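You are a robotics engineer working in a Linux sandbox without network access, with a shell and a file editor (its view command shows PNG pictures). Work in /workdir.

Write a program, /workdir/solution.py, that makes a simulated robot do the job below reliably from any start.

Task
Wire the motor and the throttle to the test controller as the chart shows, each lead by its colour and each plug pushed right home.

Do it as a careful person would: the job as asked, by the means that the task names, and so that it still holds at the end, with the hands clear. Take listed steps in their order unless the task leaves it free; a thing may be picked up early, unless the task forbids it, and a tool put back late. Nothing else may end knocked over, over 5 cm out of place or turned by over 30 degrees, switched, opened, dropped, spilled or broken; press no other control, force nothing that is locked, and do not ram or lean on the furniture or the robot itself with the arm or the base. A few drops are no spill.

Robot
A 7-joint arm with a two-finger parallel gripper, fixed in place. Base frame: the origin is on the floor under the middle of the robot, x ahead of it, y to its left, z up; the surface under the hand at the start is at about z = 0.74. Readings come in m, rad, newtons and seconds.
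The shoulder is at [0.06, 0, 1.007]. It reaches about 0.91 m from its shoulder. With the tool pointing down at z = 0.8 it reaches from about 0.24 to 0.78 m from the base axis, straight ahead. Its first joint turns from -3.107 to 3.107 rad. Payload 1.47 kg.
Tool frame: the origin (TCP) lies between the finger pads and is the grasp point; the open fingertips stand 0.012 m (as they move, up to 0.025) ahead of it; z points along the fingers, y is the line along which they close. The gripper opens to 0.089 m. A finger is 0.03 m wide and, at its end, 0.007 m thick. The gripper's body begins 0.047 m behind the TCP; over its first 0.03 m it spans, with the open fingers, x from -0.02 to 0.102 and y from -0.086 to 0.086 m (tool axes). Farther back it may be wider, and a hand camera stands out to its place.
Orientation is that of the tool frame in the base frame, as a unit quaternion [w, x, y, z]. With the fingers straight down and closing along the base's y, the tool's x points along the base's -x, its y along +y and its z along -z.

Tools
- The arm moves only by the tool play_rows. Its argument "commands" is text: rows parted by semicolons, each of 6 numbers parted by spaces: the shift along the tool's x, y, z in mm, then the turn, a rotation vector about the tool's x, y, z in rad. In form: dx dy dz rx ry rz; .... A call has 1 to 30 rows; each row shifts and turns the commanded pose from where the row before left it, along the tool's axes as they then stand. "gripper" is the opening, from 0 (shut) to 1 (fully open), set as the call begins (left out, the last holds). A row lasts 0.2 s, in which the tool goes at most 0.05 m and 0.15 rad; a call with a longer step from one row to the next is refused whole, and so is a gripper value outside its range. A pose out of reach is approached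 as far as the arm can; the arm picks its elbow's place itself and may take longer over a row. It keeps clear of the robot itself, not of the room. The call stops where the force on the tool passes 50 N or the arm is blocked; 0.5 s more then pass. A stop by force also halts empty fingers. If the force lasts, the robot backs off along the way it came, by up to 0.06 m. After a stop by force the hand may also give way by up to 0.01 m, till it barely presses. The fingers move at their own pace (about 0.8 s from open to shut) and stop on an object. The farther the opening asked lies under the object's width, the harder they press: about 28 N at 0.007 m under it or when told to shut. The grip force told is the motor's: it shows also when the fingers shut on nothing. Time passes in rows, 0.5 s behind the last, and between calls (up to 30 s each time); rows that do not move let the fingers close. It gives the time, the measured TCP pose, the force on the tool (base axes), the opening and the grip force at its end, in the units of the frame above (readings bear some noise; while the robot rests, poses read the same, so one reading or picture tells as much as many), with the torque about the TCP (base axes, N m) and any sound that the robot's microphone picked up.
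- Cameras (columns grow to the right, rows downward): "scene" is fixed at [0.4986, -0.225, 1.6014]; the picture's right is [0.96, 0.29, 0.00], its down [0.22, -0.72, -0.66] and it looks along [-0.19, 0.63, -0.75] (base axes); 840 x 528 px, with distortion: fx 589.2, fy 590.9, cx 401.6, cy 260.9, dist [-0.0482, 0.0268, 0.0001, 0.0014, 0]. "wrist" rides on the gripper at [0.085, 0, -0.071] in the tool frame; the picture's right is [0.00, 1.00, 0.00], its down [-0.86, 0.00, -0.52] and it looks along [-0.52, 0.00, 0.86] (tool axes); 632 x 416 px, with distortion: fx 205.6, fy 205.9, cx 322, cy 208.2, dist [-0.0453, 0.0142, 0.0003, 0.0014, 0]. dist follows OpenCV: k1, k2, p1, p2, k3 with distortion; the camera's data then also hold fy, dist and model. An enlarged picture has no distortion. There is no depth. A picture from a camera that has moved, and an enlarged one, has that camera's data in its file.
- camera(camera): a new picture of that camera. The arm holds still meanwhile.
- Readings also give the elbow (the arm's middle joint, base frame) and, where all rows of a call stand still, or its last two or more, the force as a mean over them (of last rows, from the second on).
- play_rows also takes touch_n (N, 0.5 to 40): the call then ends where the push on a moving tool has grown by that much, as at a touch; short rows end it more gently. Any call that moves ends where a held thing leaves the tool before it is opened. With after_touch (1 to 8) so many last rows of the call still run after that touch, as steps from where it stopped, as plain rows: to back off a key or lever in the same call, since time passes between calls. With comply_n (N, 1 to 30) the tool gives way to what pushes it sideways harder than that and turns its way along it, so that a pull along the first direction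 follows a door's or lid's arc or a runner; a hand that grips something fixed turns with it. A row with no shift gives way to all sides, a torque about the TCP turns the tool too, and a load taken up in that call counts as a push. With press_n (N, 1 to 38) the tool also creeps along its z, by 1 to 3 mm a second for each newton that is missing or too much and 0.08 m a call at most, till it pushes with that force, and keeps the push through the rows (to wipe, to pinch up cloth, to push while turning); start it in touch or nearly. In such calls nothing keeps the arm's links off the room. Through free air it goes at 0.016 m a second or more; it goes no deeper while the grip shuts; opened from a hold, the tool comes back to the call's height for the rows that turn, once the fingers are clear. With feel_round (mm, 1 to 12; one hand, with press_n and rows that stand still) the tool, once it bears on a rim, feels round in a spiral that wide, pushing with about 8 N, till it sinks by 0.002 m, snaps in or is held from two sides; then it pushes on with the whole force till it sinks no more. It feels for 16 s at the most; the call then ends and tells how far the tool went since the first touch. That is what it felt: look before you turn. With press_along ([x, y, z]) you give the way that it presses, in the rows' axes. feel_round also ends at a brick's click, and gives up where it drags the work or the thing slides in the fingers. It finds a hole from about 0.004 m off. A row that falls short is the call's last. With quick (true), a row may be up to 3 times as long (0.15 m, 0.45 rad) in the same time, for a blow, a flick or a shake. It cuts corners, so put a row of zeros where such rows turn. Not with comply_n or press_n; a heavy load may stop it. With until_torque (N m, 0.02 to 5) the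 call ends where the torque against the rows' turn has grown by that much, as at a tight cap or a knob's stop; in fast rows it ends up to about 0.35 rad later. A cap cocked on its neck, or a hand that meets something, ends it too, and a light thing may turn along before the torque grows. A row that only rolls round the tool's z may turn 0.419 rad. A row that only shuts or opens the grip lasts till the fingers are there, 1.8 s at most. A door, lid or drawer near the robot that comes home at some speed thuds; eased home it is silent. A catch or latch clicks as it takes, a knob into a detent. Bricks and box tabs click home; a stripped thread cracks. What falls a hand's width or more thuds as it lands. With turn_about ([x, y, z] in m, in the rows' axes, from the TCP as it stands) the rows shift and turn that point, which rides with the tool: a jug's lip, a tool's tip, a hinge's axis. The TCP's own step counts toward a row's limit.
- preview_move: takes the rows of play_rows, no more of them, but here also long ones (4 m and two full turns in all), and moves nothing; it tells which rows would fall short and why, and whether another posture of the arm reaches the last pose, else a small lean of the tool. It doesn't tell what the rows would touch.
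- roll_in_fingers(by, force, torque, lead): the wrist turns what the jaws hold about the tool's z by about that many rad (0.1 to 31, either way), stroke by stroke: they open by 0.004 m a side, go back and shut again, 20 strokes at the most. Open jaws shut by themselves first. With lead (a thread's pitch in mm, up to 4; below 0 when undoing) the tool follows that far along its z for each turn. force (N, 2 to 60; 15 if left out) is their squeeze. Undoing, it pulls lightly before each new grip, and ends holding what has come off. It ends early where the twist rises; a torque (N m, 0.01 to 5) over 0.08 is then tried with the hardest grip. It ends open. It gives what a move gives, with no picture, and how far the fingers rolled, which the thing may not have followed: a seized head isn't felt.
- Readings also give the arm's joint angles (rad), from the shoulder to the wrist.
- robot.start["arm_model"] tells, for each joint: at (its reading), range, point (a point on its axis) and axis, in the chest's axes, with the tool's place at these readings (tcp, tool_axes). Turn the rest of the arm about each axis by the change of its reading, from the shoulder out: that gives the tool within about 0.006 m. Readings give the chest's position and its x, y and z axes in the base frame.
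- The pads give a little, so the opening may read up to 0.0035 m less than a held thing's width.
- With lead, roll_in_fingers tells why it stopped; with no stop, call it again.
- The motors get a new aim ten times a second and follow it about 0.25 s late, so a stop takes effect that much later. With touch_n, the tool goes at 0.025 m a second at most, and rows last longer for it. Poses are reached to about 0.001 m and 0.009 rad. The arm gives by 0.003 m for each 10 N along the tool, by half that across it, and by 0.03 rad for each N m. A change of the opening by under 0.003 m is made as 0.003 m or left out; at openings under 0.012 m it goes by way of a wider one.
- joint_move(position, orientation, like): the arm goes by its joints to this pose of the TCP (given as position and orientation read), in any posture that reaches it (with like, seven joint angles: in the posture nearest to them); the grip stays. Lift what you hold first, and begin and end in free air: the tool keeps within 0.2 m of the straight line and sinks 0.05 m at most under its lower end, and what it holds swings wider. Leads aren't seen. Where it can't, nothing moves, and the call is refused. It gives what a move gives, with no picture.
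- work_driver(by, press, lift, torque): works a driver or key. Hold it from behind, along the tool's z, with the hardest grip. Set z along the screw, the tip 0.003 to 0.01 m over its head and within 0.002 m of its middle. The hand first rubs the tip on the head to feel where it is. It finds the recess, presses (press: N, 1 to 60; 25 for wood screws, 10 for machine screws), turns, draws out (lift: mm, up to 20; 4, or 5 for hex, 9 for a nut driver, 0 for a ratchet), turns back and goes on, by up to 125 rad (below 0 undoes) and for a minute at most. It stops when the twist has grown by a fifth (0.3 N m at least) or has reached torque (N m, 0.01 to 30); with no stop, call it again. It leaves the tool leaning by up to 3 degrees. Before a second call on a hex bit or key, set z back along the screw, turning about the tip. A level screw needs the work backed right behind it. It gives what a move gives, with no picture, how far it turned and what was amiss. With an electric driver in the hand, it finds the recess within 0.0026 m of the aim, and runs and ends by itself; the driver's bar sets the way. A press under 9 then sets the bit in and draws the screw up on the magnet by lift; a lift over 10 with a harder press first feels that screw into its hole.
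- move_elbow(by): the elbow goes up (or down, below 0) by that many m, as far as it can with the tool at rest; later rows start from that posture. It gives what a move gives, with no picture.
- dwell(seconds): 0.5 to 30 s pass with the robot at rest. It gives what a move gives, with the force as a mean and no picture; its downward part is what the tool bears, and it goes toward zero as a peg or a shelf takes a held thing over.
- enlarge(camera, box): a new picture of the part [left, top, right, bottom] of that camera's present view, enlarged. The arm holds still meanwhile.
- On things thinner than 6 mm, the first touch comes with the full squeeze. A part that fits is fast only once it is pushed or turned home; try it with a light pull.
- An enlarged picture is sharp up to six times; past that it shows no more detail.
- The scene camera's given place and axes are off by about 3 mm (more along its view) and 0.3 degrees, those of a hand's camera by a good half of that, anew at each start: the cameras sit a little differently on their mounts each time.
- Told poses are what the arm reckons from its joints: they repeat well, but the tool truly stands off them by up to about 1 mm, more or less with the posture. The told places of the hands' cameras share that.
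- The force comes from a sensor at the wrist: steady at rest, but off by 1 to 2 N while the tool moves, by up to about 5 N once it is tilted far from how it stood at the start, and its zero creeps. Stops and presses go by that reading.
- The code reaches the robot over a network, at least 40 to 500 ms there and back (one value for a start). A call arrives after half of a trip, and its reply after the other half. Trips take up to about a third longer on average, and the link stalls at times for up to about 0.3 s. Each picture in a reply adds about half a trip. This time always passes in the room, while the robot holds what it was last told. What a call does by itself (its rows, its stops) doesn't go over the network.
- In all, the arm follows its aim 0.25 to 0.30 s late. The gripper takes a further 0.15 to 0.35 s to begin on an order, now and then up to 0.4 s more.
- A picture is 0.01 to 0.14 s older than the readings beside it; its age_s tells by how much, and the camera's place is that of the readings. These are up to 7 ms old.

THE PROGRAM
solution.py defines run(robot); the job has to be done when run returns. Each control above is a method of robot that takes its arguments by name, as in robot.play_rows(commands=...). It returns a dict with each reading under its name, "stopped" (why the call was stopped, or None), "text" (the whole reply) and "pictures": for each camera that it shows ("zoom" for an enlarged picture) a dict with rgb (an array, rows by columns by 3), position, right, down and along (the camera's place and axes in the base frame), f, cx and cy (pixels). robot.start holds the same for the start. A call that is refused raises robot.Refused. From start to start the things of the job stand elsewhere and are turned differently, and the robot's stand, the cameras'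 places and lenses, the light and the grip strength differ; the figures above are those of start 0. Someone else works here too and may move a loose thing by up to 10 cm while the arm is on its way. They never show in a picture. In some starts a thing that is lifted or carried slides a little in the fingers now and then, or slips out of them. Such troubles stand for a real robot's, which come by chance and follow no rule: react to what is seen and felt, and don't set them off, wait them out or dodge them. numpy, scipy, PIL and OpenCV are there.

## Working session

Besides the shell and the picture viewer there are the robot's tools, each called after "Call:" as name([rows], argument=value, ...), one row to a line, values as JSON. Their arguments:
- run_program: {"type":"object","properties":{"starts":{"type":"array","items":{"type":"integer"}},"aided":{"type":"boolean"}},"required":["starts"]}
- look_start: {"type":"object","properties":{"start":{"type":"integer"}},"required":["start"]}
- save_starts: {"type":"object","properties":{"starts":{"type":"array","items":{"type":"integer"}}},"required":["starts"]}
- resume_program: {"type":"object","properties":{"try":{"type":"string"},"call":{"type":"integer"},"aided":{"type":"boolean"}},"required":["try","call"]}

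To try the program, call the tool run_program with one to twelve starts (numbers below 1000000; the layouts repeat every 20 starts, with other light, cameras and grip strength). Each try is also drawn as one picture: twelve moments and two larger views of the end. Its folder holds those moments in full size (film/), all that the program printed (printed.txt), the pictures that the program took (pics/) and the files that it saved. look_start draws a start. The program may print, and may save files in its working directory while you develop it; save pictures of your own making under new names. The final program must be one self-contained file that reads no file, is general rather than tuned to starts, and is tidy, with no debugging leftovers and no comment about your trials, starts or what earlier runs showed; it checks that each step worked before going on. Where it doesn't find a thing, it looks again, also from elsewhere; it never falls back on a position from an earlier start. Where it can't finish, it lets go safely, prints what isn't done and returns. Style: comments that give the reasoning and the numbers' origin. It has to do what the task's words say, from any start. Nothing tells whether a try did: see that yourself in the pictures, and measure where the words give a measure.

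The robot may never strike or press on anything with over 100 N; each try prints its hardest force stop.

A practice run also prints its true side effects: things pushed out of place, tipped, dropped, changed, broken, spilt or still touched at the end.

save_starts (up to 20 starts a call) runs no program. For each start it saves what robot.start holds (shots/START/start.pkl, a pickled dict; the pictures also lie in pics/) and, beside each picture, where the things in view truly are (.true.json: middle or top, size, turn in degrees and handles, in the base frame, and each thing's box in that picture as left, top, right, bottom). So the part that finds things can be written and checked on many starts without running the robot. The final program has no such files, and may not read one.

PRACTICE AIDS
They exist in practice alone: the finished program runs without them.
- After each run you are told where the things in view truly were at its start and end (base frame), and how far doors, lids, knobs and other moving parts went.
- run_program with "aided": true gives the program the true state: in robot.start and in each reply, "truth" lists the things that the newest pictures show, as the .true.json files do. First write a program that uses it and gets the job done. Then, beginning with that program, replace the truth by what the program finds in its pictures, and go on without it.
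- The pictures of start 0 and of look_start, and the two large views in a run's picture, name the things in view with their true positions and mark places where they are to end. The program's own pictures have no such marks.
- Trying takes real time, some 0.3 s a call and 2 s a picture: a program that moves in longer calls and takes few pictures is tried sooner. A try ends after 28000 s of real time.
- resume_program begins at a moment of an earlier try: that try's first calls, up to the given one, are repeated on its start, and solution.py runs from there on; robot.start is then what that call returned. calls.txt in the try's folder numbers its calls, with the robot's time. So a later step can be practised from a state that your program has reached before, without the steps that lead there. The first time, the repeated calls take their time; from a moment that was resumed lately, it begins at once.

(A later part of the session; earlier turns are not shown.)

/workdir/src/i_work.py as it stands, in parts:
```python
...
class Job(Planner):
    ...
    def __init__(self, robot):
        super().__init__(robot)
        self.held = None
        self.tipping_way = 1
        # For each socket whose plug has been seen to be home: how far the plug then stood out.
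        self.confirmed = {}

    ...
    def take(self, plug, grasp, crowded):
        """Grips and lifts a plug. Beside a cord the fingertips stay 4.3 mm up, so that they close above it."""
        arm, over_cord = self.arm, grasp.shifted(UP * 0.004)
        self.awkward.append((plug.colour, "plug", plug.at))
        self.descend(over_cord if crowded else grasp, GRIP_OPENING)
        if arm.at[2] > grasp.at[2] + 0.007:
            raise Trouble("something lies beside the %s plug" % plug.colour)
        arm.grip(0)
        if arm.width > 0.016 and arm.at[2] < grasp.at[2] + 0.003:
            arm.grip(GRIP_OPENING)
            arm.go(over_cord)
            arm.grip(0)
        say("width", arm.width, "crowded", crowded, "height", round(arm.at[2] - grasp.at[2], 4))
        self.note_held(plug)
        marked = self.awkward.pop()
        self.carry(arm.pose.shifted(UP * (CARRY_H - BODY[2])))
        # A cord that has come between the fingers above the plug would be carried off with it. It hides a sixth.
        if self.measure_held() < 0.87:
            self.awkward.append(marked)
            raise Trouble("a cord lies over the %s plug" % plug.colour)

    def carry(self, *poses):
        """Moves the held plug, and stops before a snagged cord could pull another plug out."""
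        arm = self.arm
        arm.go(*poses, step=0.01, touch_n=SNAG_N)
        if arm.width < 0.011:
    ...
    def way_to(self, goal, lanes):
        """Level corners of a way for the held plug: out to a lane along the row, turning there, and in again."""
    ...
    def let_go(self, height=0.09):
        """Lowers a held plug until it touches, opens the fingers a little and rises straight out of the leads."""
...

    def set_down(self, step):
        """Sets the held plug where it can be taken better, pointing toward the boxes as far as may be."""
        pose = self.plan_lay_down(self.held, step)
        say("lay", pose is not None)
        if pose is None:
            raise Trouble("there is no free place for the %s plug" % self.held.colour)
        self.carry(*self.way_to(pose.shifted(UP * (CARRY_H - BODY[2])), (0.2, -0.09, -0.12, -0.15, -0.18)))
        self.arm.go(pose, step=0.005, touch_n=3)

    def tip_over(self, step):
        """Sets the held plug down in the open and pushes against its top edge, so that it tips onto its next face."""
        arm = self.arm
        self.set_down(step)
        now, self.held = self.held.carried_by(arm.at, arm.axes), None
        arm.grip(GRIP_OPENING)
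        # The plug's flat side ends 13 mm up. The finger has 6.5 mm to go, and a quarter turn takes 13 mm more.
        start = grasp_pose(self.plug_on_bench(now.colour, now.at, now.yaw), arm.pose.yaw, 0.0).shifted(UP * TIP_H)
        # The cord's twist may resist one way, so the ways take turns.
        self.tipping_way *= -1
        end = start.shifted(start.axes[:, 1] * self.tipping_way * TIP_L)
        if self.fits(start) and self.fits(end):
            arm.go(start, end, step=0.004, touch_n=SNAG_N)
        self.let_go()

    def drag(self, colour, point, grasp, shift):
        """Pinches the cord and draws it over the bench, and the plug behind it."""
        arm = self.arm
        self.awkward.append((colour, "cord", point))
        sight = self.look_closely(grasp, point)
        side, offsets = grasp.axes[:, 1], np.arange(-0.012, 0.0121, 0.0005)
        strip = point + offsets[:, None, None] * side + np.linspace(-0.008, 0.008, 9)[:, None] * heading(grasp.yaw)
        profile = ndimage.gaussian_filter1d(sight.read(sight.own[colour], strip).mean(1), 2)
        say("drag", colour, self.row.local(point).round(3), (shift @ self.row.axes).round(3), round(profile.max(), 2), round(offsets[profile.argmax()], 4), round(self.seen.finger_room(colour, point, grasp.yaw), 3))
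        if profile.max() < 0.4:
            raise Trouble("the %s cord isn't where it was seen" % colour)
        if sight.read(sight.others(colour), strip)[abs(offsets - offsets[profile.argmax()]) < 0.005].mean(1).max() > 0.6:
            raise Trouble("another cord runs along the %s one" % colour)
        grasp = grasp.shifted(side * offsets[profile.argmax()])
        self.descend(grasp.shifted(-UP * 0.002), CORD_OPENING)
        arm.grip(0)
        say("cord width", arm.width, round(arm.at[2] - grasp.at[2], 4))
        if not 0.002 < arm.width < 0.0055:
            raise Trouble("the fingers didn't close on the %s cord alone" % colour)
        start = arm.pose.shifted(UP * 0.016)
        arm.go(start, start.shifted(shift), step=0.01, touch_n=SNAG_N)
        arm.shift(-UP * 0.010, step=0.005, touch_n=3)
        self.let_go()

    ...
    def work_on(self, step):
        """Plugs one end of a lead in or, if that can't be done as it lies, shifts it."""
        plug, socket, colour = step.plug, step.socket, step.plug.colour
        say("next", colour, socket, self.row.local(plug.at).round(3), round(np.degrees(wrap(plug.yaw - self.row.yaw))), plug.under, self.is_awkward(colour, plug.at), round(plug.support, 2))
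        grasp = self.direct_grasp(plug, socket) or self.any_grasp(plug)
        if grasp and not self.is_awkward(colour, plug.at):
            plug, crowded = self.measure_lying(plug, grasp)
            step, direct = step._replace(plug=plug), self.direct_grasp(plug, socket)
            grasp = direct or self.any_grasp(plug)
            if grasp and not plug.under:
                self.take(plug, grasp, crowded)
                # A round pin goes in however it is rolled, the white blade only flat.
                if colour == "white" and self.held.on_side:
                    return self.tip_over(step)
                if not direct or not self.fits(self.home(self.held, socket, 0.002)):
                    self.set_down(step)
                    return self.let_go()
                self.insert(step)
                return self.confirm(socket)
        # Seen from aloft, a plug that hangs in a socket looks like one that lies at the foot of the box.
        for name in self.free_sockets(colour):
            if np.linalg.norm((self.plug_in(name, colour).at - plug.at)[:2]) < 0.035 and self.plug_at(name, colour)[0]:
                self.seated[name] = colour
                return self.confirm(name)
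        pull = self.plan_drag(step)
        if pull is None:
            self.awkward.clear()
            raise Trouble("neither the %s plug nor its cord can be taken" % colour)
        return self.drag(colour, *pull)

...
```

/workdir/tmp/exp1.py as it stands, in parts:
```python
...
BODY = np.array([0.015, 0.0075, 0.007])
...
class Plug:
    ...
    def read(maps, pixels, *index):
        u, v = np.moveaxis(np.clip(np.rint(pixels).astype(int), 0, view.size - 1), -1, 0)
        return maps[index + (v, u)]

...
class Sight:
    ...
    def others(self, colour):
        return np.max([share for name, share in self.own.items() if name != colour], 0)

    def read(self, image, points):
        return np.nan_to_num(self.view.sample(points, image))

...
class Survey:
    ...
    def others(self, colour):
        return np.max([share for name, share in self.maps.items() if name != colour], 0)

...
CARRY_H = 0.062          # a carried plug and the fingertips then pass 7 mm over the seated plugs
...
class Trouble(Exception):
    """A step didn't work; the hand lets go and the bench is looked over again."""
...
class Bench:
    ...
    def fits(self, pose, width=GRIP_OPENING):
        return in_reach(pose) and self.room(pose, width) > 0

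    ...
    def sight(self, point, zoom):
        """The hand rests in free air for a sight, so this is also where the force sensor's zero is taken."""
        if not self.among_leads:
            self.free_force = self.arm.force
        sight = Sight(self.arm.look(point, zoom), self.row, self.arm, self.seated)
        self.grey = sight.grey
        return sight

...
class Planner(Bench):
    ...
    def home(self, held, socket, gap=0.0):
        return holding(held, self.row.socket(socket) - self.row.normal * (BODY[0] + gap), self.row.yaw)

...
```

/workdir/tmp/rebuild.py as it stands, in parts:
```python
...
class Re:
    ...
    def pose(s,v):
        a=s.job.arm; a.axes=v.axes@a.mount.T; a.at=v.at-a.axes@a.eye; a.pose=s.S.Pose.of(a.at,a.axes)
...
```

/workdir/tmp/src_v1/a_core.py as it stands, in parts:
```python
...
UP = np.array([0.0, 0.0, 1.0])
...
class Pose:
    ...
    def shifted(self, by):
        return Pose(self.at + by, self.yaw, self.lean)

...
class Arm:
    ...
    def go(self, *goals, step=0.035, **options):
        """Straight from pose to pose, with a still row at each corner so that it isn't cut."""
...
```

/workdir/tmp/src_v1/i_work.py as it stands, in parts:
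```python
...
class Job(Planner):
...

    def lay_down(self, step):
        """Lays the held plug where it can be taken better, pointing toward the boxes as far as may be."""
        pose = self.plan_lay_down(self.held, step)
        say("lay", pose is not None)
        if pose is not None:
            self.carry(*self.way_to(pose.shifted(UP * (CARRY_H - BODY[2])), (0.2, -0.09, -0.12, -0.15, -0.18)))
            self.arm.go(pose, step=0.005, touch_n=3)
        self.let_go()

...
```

```bash
cd /workdir; ls runs | tail -8; cat runs/037_start601/printed.txt | head -60; ls runs/037_start601/pics | head -50; cat tmp/sheet.py; tail -70 tmp/exp1.py
```

```text
035_start519
035_start520
035_start522
035_start533
035_start536
037_start601
037_start603
037_start614
on side False width 0.0147 next 0.01 0.02 -1
on side False width 0.0147 next 0.01 0.02 1
on side False width 0.0147 next 0.0115 0.02 -1
on side False width 0.0147 next 0.0115 0.02 1
on side False width 0.0152 next 0.008 0.024 -1
on side False width 0.0147 next 0.008 0.024 1
on side False width 0.0147 next 0 0 -1
All ten plugs are home.
000_scene.json
000_scene.png
000_wrist.json
000_wrist.png
006_zoom.json
006_zoom.png
010_zoom.json
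010_zoom.png
016_zoom.json
016_zoom.png
020_zoom.json
020_zoom.png
023_zoom.json
023_zoom.png
027_zoom.json
027_zoom.png
030_zoom.json
030_zoom.png
031_zoom.json
031_zoom.png
038_zoom.json
038_zoom.png
043_zoom.json
043_zoom.png
048_zoom.json
048_zoom.png
053_zoom.json
053_zoom.png
061_zoom.json
061_zoom.png
075_zoom.json
075_zoom.png
079_zoom.json
079_zoom.png
084_zoom.json
084_zoom.png
089_zoom.json
089_zoom.png
098_zoom.json
098_zoom.png
113_zoom.json
113_zoom.png
117_zoom.json
117_zoom.png
122_zoom.json
122_zoom.png
126_zoom.json
126_zoom.png
133_zoom.json
133_zoom.png
# sheet.py RUN START FROM TO COLS SCALE : montage of a try's saved pictures by picture number
import sys,glob,cv2,numpy as np
run,st,a,b,cols,sc=sys.argv[1],sys.argv[2],int(sys.argv[3]),int(sys.argv[4]),int(sys.argv[5]),float(sys.argv[6])
num=lambda f:int(f.split('/')[-1].split('_')[0])
ims=[]
for f in sorted(glob.glob(f'runs/{run}_start{st}/pics/*.png'),key=num):
    if a<=num(f)<=b:
        im=cv2.resize(cv2.imread(f),(int(632*sc),int(416*sc)),interpolation=cv2.INTER_AREA); cv2.putText(im,str(num(f)),(4,16),0,.55,(0,255,255),2); ims.append(im)
while len(ims)%cols: ims.append(ims[0]*0)
cv2.imwrite('tmp/m.png',np.vstack([np.hstack(ims[i:i+cols]) for i in range(0,len(ims),cols)])); print(len(ims))
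                elif self.all_home():
                    return
                misses = 0
            except (Trouble, self.arm.robot.Refused) as trouble:
                print("Trying again: %s." % str(trouble)[:80])
                say("TROUBLE", trouble)
                self.failures[socket] += 1
                misses += 1
        raise Trouble("too many steps have failed")


def run(robot):
    job = Job(robot)
    try:
        try:
            job.prepare()
            job.wire()
        finally:
            job.let_go(ALOFT_H)
        print("All ten plugs are home.")
    except (Trouble, robot.Refused) as trouble:
        print("Giving up: %s." % trouble)
        missing = [name for name in SOCKETS if name not in job.confirmed]
        print("Sockets not seen to be wired: %s." % (", ".join(missing) or "none"))

TIP_H, TIP_L = 0.010, 0.020
def wire(self):
    global TIP_H, TIP_L
    for TIP_H, TIP_L in ((0.010,0.020),(0.010,0.020),(0.0115,0.020),(0.0115,0.020),(0.008,0.024),(0.008,0.024),(0,0)):
        try:
            self.let_go(ALOFT_H)
            self.seen = self.survey({'white':2}, 3)
            step = [s for s in self.open_steps() if s.plug.colour=='white'][0]
            plug, crowded = self.measure_lying(step.plug, self.direct_grasp(step.plug, step.socket) or self.any_grasp(step.plug))
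            self.take(plug, self.direct_grasp(plug, step.socket) or self.any_grasp(plug), crowded)
            print('on side', self.held.on_side, 'width', self.arm.width, 'next', TIP_H, TIP_L, -self.tipping_way)
            if TIP_H: self.tip_over(step._replace(plug=plug))
        except Trouble as t: print('trouble', t)
Job.wire = wire

# ---- development logger ----
import pickle as _pk, time as _tm, traceback as _tb
class _Log:
    def __init__(s, r):
        s._r=r; s.start=r.start; s.Refused=r.Refused; s._f=open('out.txt','w'); s._p=open('log.pkl','wb'); s._n=0
        _pk.dump(('start',{},r.start),s._p)
    def __getattr__(s,name):
        fn=getattr(s._r,name)
        def call(**kw):
            t=_tm.time()
            try: o=fn(**kw)
            except s.Refused as e:
                _pk.dump((name,kw,str(e)),s._p); print('REFUSED',name,e,file=s._f,flush=True); raise
            s._n+=1
            _pk.dump((name,kw,o),s._p); s._p.flush()
            k={a:(b if a!='commands' else '%d rows'%(b.count(';')+1)) for a,b in kw.items()}
            if 'position' in o and name not in ('camera','enlarge'):
                known=('time_s','position','orientation','wrist_force','torque','grip_width','grasp_force','joint','elbow','chest')
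                extra=' | '.join(l for l in o['text'].split('\n') if not l.startswith(known))
                print('#%d t=%.1f %s p=%s F=%s T=%s w=%.4f g=%s J=%s %s (%.1fs)'%(s._n,o['time_s'],k,o['position'],o['wrist_force'],o['torque'],o['grip_width'],o['grasp_force'],[round(j,2) for j in o['joint angles']],extra,_tm.time()-t),file=s._f,flush=True)
            else: print('#%d %s %s %s'%(s._n,name,k,o['text'][:200] if name=='preview_move' else ''),file=s._f,flush=True)
            return o
        return call
_run=run
def run(robot):
    global say
    L=_Log(robot)
    def say(*a): print('   >',*a,file=L._f,flush=True)
    try: _run(L)
    except Exception: print(_tb.format_exc()); print(_tb.format_exc(),file=L._f,flush=True)
```

```bash
cd /workdir; python3 tmp/sheet.py 037 601 60 200 5 0.5; ls runs/037_start601/film; sed -n 55,110p runs/037_start601/calls.txt | cut -c1-150
```

```text
20
00_0s.png
01_24s.png
02_44s.png
03_67s.png
04_98s.png
05_125s.png
06_154s.png
07_199s.png
08_250s.png
09_311s.png
10_366s.png
11_430s.png
55 85.3 s play_rows
56 92.9 s play_rows
57 95.0 s joint_move
58 97.7 s play_rows
59 98.5 s play_rows
60 98.5 s enlarge
61 100.3 s joint_move
62 101.7 s play_rows
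63 102.5 s play_rows
64 102.5 s enlarge
65 105.4 s joint_move
66 106.4 s play_rows
67 107.2 s play_rows
68 107.2 s enlarge
69 109.9 s joint_move
70 112.3 s play_rows
71 113.8 s play_rows
72 113.9 s enlarge
73 116.7 s play_rows
74 117.7 s play_rows
75 118.6 s play_rows
76 120.6 s play_rows
77 122.0 s play_rows
78 125.0 s play_rows
79 125.3 s enlarge
80 132.3 s play_rows
81 135.5 s play_rows
82 136.7 s play_rows
83 139.3 s play_rows
84 140.3 s play_rows
85 143.3 s play_rows
86 145.5 s play_rows
87 154.2 s play_rows
88 155.5 s joint_move
89 157.0 s play_rows
90 157.8 s play_rows
91 157.8 s enlarge
92 159.7 s joint_move
93 160.6 s play_rows
94 161.4 s play_rows
95 161.5 s enlarge
96 163.5 s joint_move
97 164.5 s play_rows
98 165.3 s play_rows
99 165.3 s enlarge
100 167.9 s joint_move
101 170.3 s play_rows
102 171.1 s play_rows
103 171.1 s enlarge
104 173.9 s play_rows
105 174.9 s play_rows
106 176.9 s play_rows
107 178.2 s play_rows
108 181.2 s play_rows
109 181.3 s enlarge
110 188.5 s play_rows
```

View /workdir/tmp/m.png

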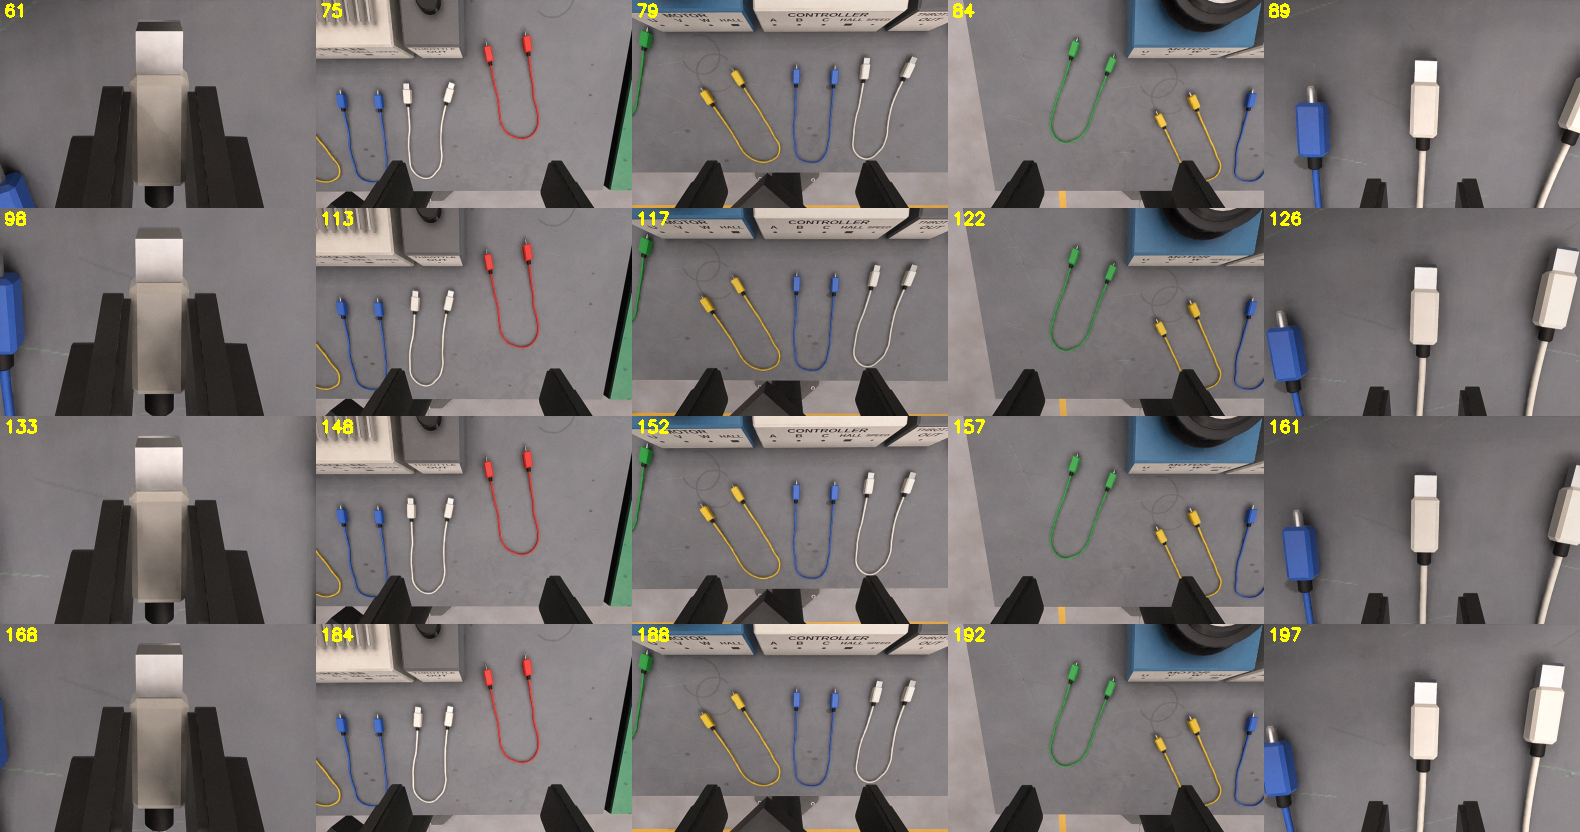

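```bash
cd /workdir; python3 - <<'EOF'
import re
p='src/i_work.py'
s=open(p).read()
s=s.replace("        self.tipping_way = 1\n","")
a=s.index("    def tip_over(self, step):"); b=s.index("    def drag(self")
s=s[:a]+s[b:]
s=s.replace('''                # A round pin goes in however it is rolled, the white blade only flat.
                if colour == "white" and self.held.on_side:
                    return self.tip_over(step)
                if not direct or not self.fits(self.home(self.held, socket, 0.002)):
                    self.set_down(step)
                    return self.let_go()
''','''                if not direct or not self.fits(self.home(self.held, socket, 0.002)):
                    return self.lay_down(step)
''')
s=s.replace('''    def set_down(self, step):
        """Sets the held plug where it can be taken better, pointing toward the boxes as far as may be."""''','''    def lay_down(self, step):
        """Lays the held plug where it can be taken better, pointing toward the boxes as far as may be."""''')
s=s.replace('''        if pose is None:
            raise Trouble("there is no free place for the %s plug" % self.held.colour)
        self.carry(*self.way_to(pose.shifted(UP * (CARRY_H - BODY[2])), (0.2, -0.09, -0.12, -0.15, -0.18)))
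        self.arm.go(pose, step=0.005, touch_n=3)
''','''        if pose is None:
            raise Trouble("there is no free place for the %s plug" % self.held.colour)
        self.carry(*self.way_to(pose.shifted(UP * (CARRY_H - BODY[2])), (0.2, -0.09, -0.12, -0.15, -0.18)))
        self.arm.go(pose, step=0.005, touch_n=3)
        self.let_go()
''')
s=s.replace('''            raise Trouble("a cord lies over the %s plug" % plug.colour)
''','''            raise Trouble("a cord lies over the %s plug" % plug.colour)
        # A round pin goes in however it is rolled, the white blade only flat. Drawn by its cord, it may roll back.
        if plug.colour == "white" and self.held.on_side:
            self.awkward.append(marked)
            raise Trouble("the white plug lies on its side")
''')
s=s.replace('''        if sight.read(sight.others(colour), strip)[abs(offsets - offsets[profile.argmax()]) < 0.005].mean(1).max() > 0.6:
            raise Trouble("another cord runs along the %s one" % colour)
        grasp = grasp.shifted(side * offsets[profile.argmax()])
''','''        offset = offsets[profile.argmax()]
        if sight.read(sight.others(colour), strip[abs(offsets - offset) < 0.005]).mean(1).max() > 0.6:
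            raise Trouble("another cord runs along the %s one" % colour)
        grasp = grasp.shifted(side * offset)
''')
open(p,'w').write(s)
EOF
diff tmp/src_v1/i_work.py src/i_work.py | head -150; cat -n src/a_core.py
```

```text
18c18,19
<         self.confirmed = set()
---
>         # For each socket whose plug has been seen to be home: how far the plug then stood out.
>         self.confirmed = {}
83a85,88
>         # A round pin goes in however it is rolled, the white blade only flat. Drawn by its cord, it may roll back.
>         if plug.colour == "white" and self.held.on_side:
>             self.awkward.append(marked)
>             raise Trouble("the white plug lies on its side")
222c227
<         """The plug in a socket, as seen from straight above it; None if there is none."""
---
>         """Looks straight down on a socket; returns its plug or None, and how far that stands out by the box's foot."""
225,227c230,234
<         fit = fit_seated(self.arm.look(guess.at, 5), guess, self.grey)
<         say("seated", socket, (fit.seen_from(guess.at, guess.axes).at * 1000).round(1), round(fit.support, 2), round(fit.filled, 2))
<         return Plug(colour, fit.at, guess.axes) if fit.support > 0.55 and fit.filled > 0.5 else None
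---
>         view = self.arm.look(guess.at, 5)
>         fit = fit_seated(view, guess, self.grey)
>         proud = (guess.at - fit.at) @ self.row.normal - foot_shift(view, self.row, socket)
>         say("seated", socket, (fit.seen_from(guess.at, guess.axes).at * 1000).round(1), round(fit.support, 2), round(fit.filled, 2), fit.on_side, round(proud * 1000, 2))
>         return (Plug(colour, fit.at, guess.axes) if fit.support > 0.55 and fit.filled > 0.5 else None), proud
248d254
<         self.confirmed.discard(socket)
250c256
<             plug = self.plug_at(socket, colour)
---
>             plug, proud = self.plug_at(socket, colour)
255c261,262
<                 return self.confirmed.add(socket)
---
>                 self.confirmed[socket] = proud
>                 return
266,268c273,276
<         if pose is not None:
<             self.carry(*self.way_to(pose.shifted(UP * (CARRY_H - BODY[2])), (0.2, -0.09, -0.12, -0.15, -0.18)))
<             self.arm.go(pose, step=0.005, touch_n=3)
---
>         if pose is None:
>             raise Trouble("there is no free place for the %s plug" % self.held.colour)
>         self.carry(*self.way_to(pose.shifted(UP * (CARRY_H - BODY[2])), (0.2, -0.09, -0.12, -0.15, -0.18)))
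>         self.arm.go(pose, step=0.005, touch_n=3)
282c290,293
<         grasp = grasp.shifted(side * offsets[profile.argmax()])
---
>         offset = offsets[profile.argmax()]
>         if sight.read(sight.others(colour), strip[abs(offsets - offset) < 0.005]).mean(1).max() > 0.6:
>             raise Trouble("another cord runs along the %s one" % colour)
>         grasp = grasp.shifted(side * offset)
312c323
<             if np.linalg.norm((self.plug_in(name, colour).at - plug.at)[:2]) < 0.035 and self.plug_at(name, colour):
---
>             if np.linalg.norm((self.plug_in(name, colour).at - plug.at)[:2]) < 0.035 and self.plug_at(name, colour)[0]:
321,322c332,336
<     def check_all(self):
<         """Looks at each socket once more, since a later cord may have tugged at an earlier plug."""
---
>     def all_home(self):
>         """Looks at each socket once more, since a later cord may have tugged at an earlier plug, and mends the first.
> 
>         Taken against the box's foot, two looks agree to 0.1 mm; a plug that merely droops shows up to 0.4 mm more.
>         """
323a338,344
>             if socket in self.confirmed:
>                 plug, proud = self.plug_at(socket, self.seated[socket])
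>                 if plug and proud < self.confirmed[socket] + 0.0005:
>                     continue
>                 del self.confirmed[socket]
>                 if plug:
>                     self.push_again(plug, socket)
324a346,347
>             return False
>         return True
333a357,358
>         # After each failed round the bench is looked over from one more place, so as not to repeat a misreading.
>         misses = 0
340,345c365,372
<                 if not wanted:
<                     return self.check_all()
<                 self.seen = self.survey(wanted)
<                 step = self.next_step()
<                 socket = step.socket
<                 self.work_on(step)
---
>                 if wanted:
>                     self.seen = self.survey(wanted, 3 + misses % 4)
>                     step = self.next_step()
>                     socket = step.socket
>                     self.work_on(step)
>                 elif self.all_home():
>                     return
>                 misses = 0
349a377
>                 misses += 1
     1	"""Wires the motor and the throttle to the test controller as the chart shows.
     2	
     3	The program finds the row of sockets, measures it closely with the wrist camera and reads the chart. Then, plug by
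     4	plug, it looks the bench over, takes the plug that is best taken next, measures how it sits in the fingers, pushes it
     5	home under force control and checks in a picture that it sits flush. A plug that can't be taken as it lies is first
     6	drawn into the open by its cord. Lengths are in metres, forces in newtons. The sizes of the boxes, the plugs and the
     7	fingers were measured in the cameras' pictures; where things stand is found anew each time.
     8	"""
     9	import collections
    10	import functools
    11	import itertools
    12	
    13	import cv2
    14	import numpy as np
    15	from scipy import ndimage
    16	from scipy.optimize import least_squares
    17	from scipy.spatial import cKDTree
    18	from scipy.spatial.transform import Rotation
    19	
    20	rad = np.radians
    21	UP = np.array([0.0, 0.0, 1.0])
    22	BENCH_Z = 0.74
    23	
    24	# The sockets' places along the boxes' fronts, from left to right, and their height over the bench.
    25	SOCKETS = {"U": -0.233, "V": -0.189, "W": -0.145, "motor HALL": -0.101, "A": -0.030, "B": 0.014,
    26	           "C": 0.058, "HALL": 0.102, "SPEED": 0.146, "OUT": 0.233}
    27	SOCKET_H = 0.040
    28	# From the robot's data: where its shoulder is, and how wide its gripper opens.
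    29	SHOULDER = np.array([0.06, 0.0, 1.007])
    30	OPEN = 0.089
    31	
    32	
    33	# ---- Geometry, pictures and the arm ----
    34	
    35	def turn(vector):
    36	    return Rotation.from_rotvec(vector).as_matrix()
    37	
    38	
    39	def turn_vector(matrix):
    40	    return Rotation.from_matrix(matrix).as_rotvec()
    41	
    42	
    43	def heading(yaw):
    44	    return np.array([np.cos(yaw), np.sin(yaw), 0.0])
    45	
    46	
    47	def wrap(angle):
    48	    return (angle + np.pi) % (2 * np.pi) - np.pi
    49	
    50	
    51	class View:
    52	    """One picture with its camera model."""
    53	
    54	    def __init__(self, picture):
    55	        self.rgb = np.asarray(picture["rgb"])
    56	        self.at = np.array(picture["position"], float)
    57	        u, _, vt = np.linalg.svd(np.column_stack([picture["right"], picture["down"], picture["along"]]))
    58	        self.axes = u @ vt
    59	        self.f = np.array([picture["f"], picture.get("fy", picture["f"])], float)
    60	        self.centre = np.array([picture["cx"], picture["cy"]], float)
    61	        self.dist = np.array(picture.get("dist", np.zeros(5)), float)
    62	        self.size = np.array(self.rgb.shape[1::-1])
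    63	
    64	    def pixels(self, points):
    65	        q = (np.asarray(points, float) - self.at) @ self.axes
    66	        depth = np.maximum(q[..., 2], 1e-4)
    67	        x, y = q[..., 0] / depth, q[..., 1] / depth
    68	        k1, k2, p1, p2, k3 = self.dist
    69	        r2 = np.minimum(x * x + y * y, 6.0)
    70	        gain = 1 + r2 * (k1 + r2 * (k2 + r2 * k3))
    71	        return np.stack([x * gain + 2 * p1 * x * y + p2 * (r2 + 2 * x * x),
    72	                         y * gain + p1 * (r2 + 2 * y * y) + 2 * p2 * x * y], -1) * self.f + self.centre
    73	
    74	    def rays(self, pixels):
    75	        matrix = np.array([[self.f[0], 0, self.centre[0]], [0, self.f[1], self.centre[1]], [0, 0, 1]])
    76	        flat = cv2.undistortPointsIter(np.asarray(pixels, float).reshape(-1, 1, 2), matrix, self.dist,
    77	                                       None, None, (3, 30, 1e-9)).reshape(-1, 2)
    78	        return np.c_[flat, np.ones(len(flat))] @ self.axes.T
    79	
    80	    def on_plane(self, pixels, point, normal=UP):
    81	        rays = self.rays(pixels)
    82	        return self.at + rays * (((point - self.at) @ normal) / (rays @ normal))[:, None]
    83	
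    84	    def sample(self, points, image):
    85	        return sample(image, self.pixels(points))
    86	
    87	
    88	def sample(image, pixels):
    89	    """Bilinear values of a float image at an array of pixels; NaN outside."""
    90	    grid = np.asarray(pixels, np.float32)
    91	    flat = grid.reshape(-1, grid.shape[-2], 2) if grid.ndim > 1 else grid.reshape(1, 1, 2)
    92	    values = cv2.remap(image, flat, None, cv2.INTER_LINEAR, borderValue=(np.nan,) * 4)
    93	    return values.reshape(grid.shape[:-1] + image.shape[2:])
    94	
    95	
    96	class Row:
    97	    """Frame of the three boxes: s to the right along their fronts, n into them, h up from the bench."""
    98	
    99	    def __init__(self, origin, yaw):
   100	        self.origin, self.yaw = np.array(origin, float), yaw
   101	        self.normal = heading(yaw)
   102	        self.axes = np.column_stack([np.cross(self.normal, UP), self.normal, UP])
   103	
   104	    def base(self, local):
   105	        return self.origin + np.asarray(local, float) @ self.axes.T
   106	
   107	    def local(self, points):
   108	        return (np.asarray(points, float) - self.origin) @ self.axes
   109	
   110	    def socket(self, name):
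   111	        return self.base([SOCKETS[name], 0.0, SOCKET_H])
   112	
   113	
   114	def dark_spots(view):
   115	    """Pixels that are darker than a whole ring round them, at three ring sizes."""
   116	    light = np.log(view.rgb.astype(np.float32).mean(2) + 12)
   117	    depth = np.zeros_like(light)
   118	    for size in (5, 9, 15):
   119	        disc = cv2.getStructuringElement(cv2.MORPH_ELLIPSE, (size, size))
   120	        ring = disc - cv2.erode(disc, np.ones((3, 3), np.uint8), borderValue=0)
   121	        smooth = cv2.GaussianBlur(light, (0, 0), size / 8)
   122	        depth = np.maximum(depth, cv2.erode(smooth, ring) - smooth)
   123	    v, u = np.nonzero((depth == cv2.dilate(depth, np.ones((7, 7)))) & (depth > 0.15))
   124	    return np.c_[u, v].astype(float), light
   125	
   126	
   127	def find_row(view):
   128	    """(number of holes seen, Row) for the best match of the socket pattern, or (0, None)."""
   129	    spots, light = dark_spots(view)
   130	    if len(spots) < 5:
   131	        return 0, None
   132	    points = view.on_plane(spots, UP * (BENCH_Z + SOCKET_H))
   133	    reach = np.hypot(points[:, 0], points[:, 1])
   134	    keep = (view.rays(spots)[:, 2] < -0.05) & (reach > 0.3) & (reach < 1.1)
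   135	    spots, points = spots[keep], points[keep]
   136	    if len(spots) < 5:
   137	        return 0, None
   138	    along = np.array(list(SOCKETS.values()))
   139	    apart = np.linalg.norm(points[:, None] - points[None], axis=2)
   140	    guesses = []
   141	    for i in range(len(along)):
   142	        for j in range(i + 3, len(along)):
   143	            span = along[j] - along[i]
   144	            a, b = np.nonzero(abs(apart - span) < 0.004 + 0.025 * span)
   145	            step = (points[b] - points[a]) / span
   146	            middle = points[a] - step * along[i]
   147	            normal = np.cross(UP, step)
   148	            faces_us = (np.sum(normal * middle, 1) > 0.25) & (np.sum(normal * (middle - view.at), 1) > 0)
   149	            guesses.append(np.c_[middle, step][faces_us])
   150	    guesses = np.vstack(guesses)
   151	    if not len(guesses):
   152	        return 0, None
   153	    holes = guesses[:, None, :3] + along[None, :, None] * guesses[:, None, 3:]
   154	    miss = cKDTree(spots).query(view.pixels(holes))[0]
   155	    best = (0, None)
   156	    for k in np.argsort(-(miss < 2.2).sum(1))[:60]:
   157	        # The labels form the same pattern, but only the holes have plain panel all the way below them.
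   158	        below = np.array([view.sample(holes[k] - UP * drop, light) for drop in np.arange(0.01, 0.031, 0.005)])
   159	        # A dark line breaks up into spots, too, but it leaves no panel between them.
   160	        beside = np.array([view.sample(holes[k] + guesses[k, 3:] * aside, light) for aside in (-0.016, 0.016)])
   161	        plain = (np.ptp(below, axis=0) < 0.25) & (beside.min(0) > below.min(0) - 0.3)
   162	        good = (miss[k] < 2.2) & plain & (below.min(0) - view.sample(holes[k], light) > 0.2)
   163	        score = good.sum() - 0.05 * miss[k][good].sum()
   164	        if score > best[0]:
   165	            best = (score, Row(guesses[k, :3] - UP * SOCKET_H, np.arctan2(guesses[k, 3], -guesses[k, 4])))
   166	    return best
   167	
   168	
   169	class Pose:
   170	    """A pose of the hand: the TCP, the way that its camera side faces, and how far the fingers lean that way."""
   171	
   172	    def __init__(self, at, yaw, lean):
   173	        self.at, self.lean = np.array(at, float), lean
   174	        # The last joint stands mid-range when the camera faces away from the shoulder, so yaw is unwrapped from there.
   175	        outward = np.arctan2(self.at[1] - SHOULDER[1], self.at[0] - SHOULDER[0])
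   176	        self.twist = wrap(yaw - outward)
   177	        self.yaw = outward + self.twist
   178	        x = heading(yaw) * np.cos(lean) + UP * np.sin(lean)
   179	        z = heading(yaw) * np.sin(lean) - UP * np.cos(lean)
   180	        self.axes = np.column_stack([x, np.cross(z, x), z])
   181	
   182	    @classmethod
   183	    def of(cls, at, axes):
   184	        ahead = np.cross(UP, axes[:, 1])
   185	        return cls(at, np.arctan2(ahead[1], ahead[0]), np.arctan2(axes[2, 0], axes[:, 0] @ ahead))
   186	
   187	    def shifted(self, by):
   188	        return Pose(self.at + by, self.yaw, self.lean)
   189	
   190	    def raised_to(self, height):
   191	        return self.shifted(UP * max(0.0, BENCH_Z + height - self.at[2]))
   192	
   193	    def toward(self, goal, step=0.035):
   194	        """The poses on the way, one for each row."""
   195	        spin = np.hypot(goal.yaw - self.yaw, goal.lean - self.lean)
   196	        count = int(np.ceil(max(1e-6, np.linalg.norm(goal.at - self.at) / step, spin / 0.13)))
   197	        return [Pose(self.at + t * (goal.at - self.at), self.yaw + t * (goal.yaw - self.yaw),
   198	                     self.lean + t * (goal.lean - self.lean)) for t in np.arange(1, count + 1) / count]
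   199	
   200	
   201	class Arm:
   202	    """Moves in the base frame. Each move is reckoned from the measured pose, so errors don't add up."""
   203	
   204	    def __init__(self, robot):
   205	        self.robot, self.sounds = robot, ""
   206	        self.note(robot.start)
   207	        self.lens = View(robot.start["pictures"]["wrist"])
   208	        # The wrist camera's axes and told place in the tool frame, and how far it truly sits off that place.
   209	        self.mount = self.axes.T @ self.lens.axes
   210	        self.eye = (self.lens.at - self.at) @ self.axes
   211	        self.eye_error = np.zeros(3)
   212	
   213	    def note(self, reply):
   214	        self.at = np.array(reply["position"], float)
   215	        w, x, y, z = reply["orientation"]
   216	        self.axes = Rotation.from_quat([x, y, z, w]).as_matrix()
   217	        self.pose = Pose.of(self.at, self.axes)
   218	        self.force = np.array(reply["wrist_force"], float)
   219	        self.width = reply["grip_width"]
   220	        self.sounds += str(reply.get("heard", ""))
   221	        return reply.get("stopped")
   222	
   223	    def play(self, rows, **options):
   224	        """Plays the rows; returns why they were stopped, or None."""
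   225	        for first in range(0, len(rows), 30):
   226	            text = "; ".join(" ".join("%.5f" % v for v in row) for row in rows[first:first + 30])
   227	            stopped = self.note(self.robot.play_rows(commands=text, **options))
   228	            if stopped:
   229	                return stopped
   230	        return None
   231	
   232	    def go(self, *goals, step=0.035, **options):
   233	        """Straight from pose to pose, with a still row at each corner so that it isn't cut."""
   234	        rows, last, at, axes = [], self.pose, self.at, self.axes
   235	        for goal in goals:
   236	            if goal is not goals[-1] and len(last.toward(goal, 0.001)) == 1 and abs(goal.yaw - last.yaw) < 0.01:
   237	                continue
   238	            for pose in last.toward(goal, step):
   239	                rows.append(np.r_[(pose.at - at) @ axes * 1000, turn_vector(axes.T @ pose.axes)])
   240	                at, axes = pose.at, pose.axes
   241	            rows.append(np.zeros(6))
   242	            last = goal
   243	        stopped = self.play(rows, **options)
   244	        # In a long move the elbow drifts aside, where the robot's own body may block it; on top it is free again.
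   245	        if stopped and "robot's body" in stopped:
   246	            self.note(self.robot.move_elbow(by=0.3))
   247	        return stopped
   248	
   249	    def swing(self, goal):
   250	        """Goes by the joints, in free air, and ends with the elbow on top.
   251	
   252	        High up, the first and third joints stand nearly in line, and straight moves wind them up against each other.
   253	        """
   254	        x, y, z, w = Rotation.from_matrix(goal.axes).as_quat()
   255	        like = [goal.yaw - goal.twist, 0.3, 0.0, 1.6, 0.0, 1.0, -goal.twist]
   256	        try:
   257	            return self.note(self.robot.joint_move(position=goal.at.tolist(), orientation=[w, x, y, z], like=like))
   258	        except self.robot.Refused:
   259	            return self.go(goal)
   260	
   261	    def settle(self, goal):
   262	        """A move ends up to 1 mm off; going again from the measured pose takes that out."""
   263	        for _ in range(2):
   264	            if np.linalg.norm(self.at - goal.at) < 0.0005 or self.go(goal):
   265	                break
   266	
   267	    def shift(self, by, **options):
   268	        return self.go(self.pose.shifted(by), **options)
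   269	
   270	    def rest(self, count=1, **options):
   271	        return self.play([np.zeros(6)] * count, **options)
   272	
   273	    def grip(self, width):
   274	        self.rest(gripper=width / OPEN)
   275	
   276	    def camera_pose(self, at, yaw, lean):
   277	        """The pose that brings the wrist camera to a point."""
   278	        return Pose(at - Pose(at, yaw, lean).axes @ self.eye, yaw, lean)
   279	
   280	    def picture(self, camera, lens, point, zoom):
   281	        """A new picture, enlarged round a point of the room if one is given."""
   282	        if point is None:
   283	            return View(self.robot.camera(camera=camera)["pictures"][camera])
   284	        half = lens.size / zoom / 2
   285	        middle = np.clip(lens.pixels(point), half, lens.size - half)
   286	        box = [int(round(v)) for v in np.r_[middle - half, middle + half]]
   287	        return View(self.robot.enlarge(camera=camera, box=box)["pictures"]["zoom"])
   288	
   289	    def look(self, point=None, zoom=1.0):
   290	        """A picture from the wrist camera, with that camera's true place."""
   291	        self.lens.at, self.lens.axes = self.at + self.axes @ (self.eye + self.eye_error), self.axes @ self.mount
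   292	        view = self.picture("wrist", self.lens, point, zoom)
   293	        view.at = view.at + self.axes @ self.eye_error
   294	        return view
   295	
   296	    def scene(self, point=None, zoom=1.0):
   297	        return self.picture("scene", View(self.robot.start["pictures"]["scene"]), point, zoom)
```

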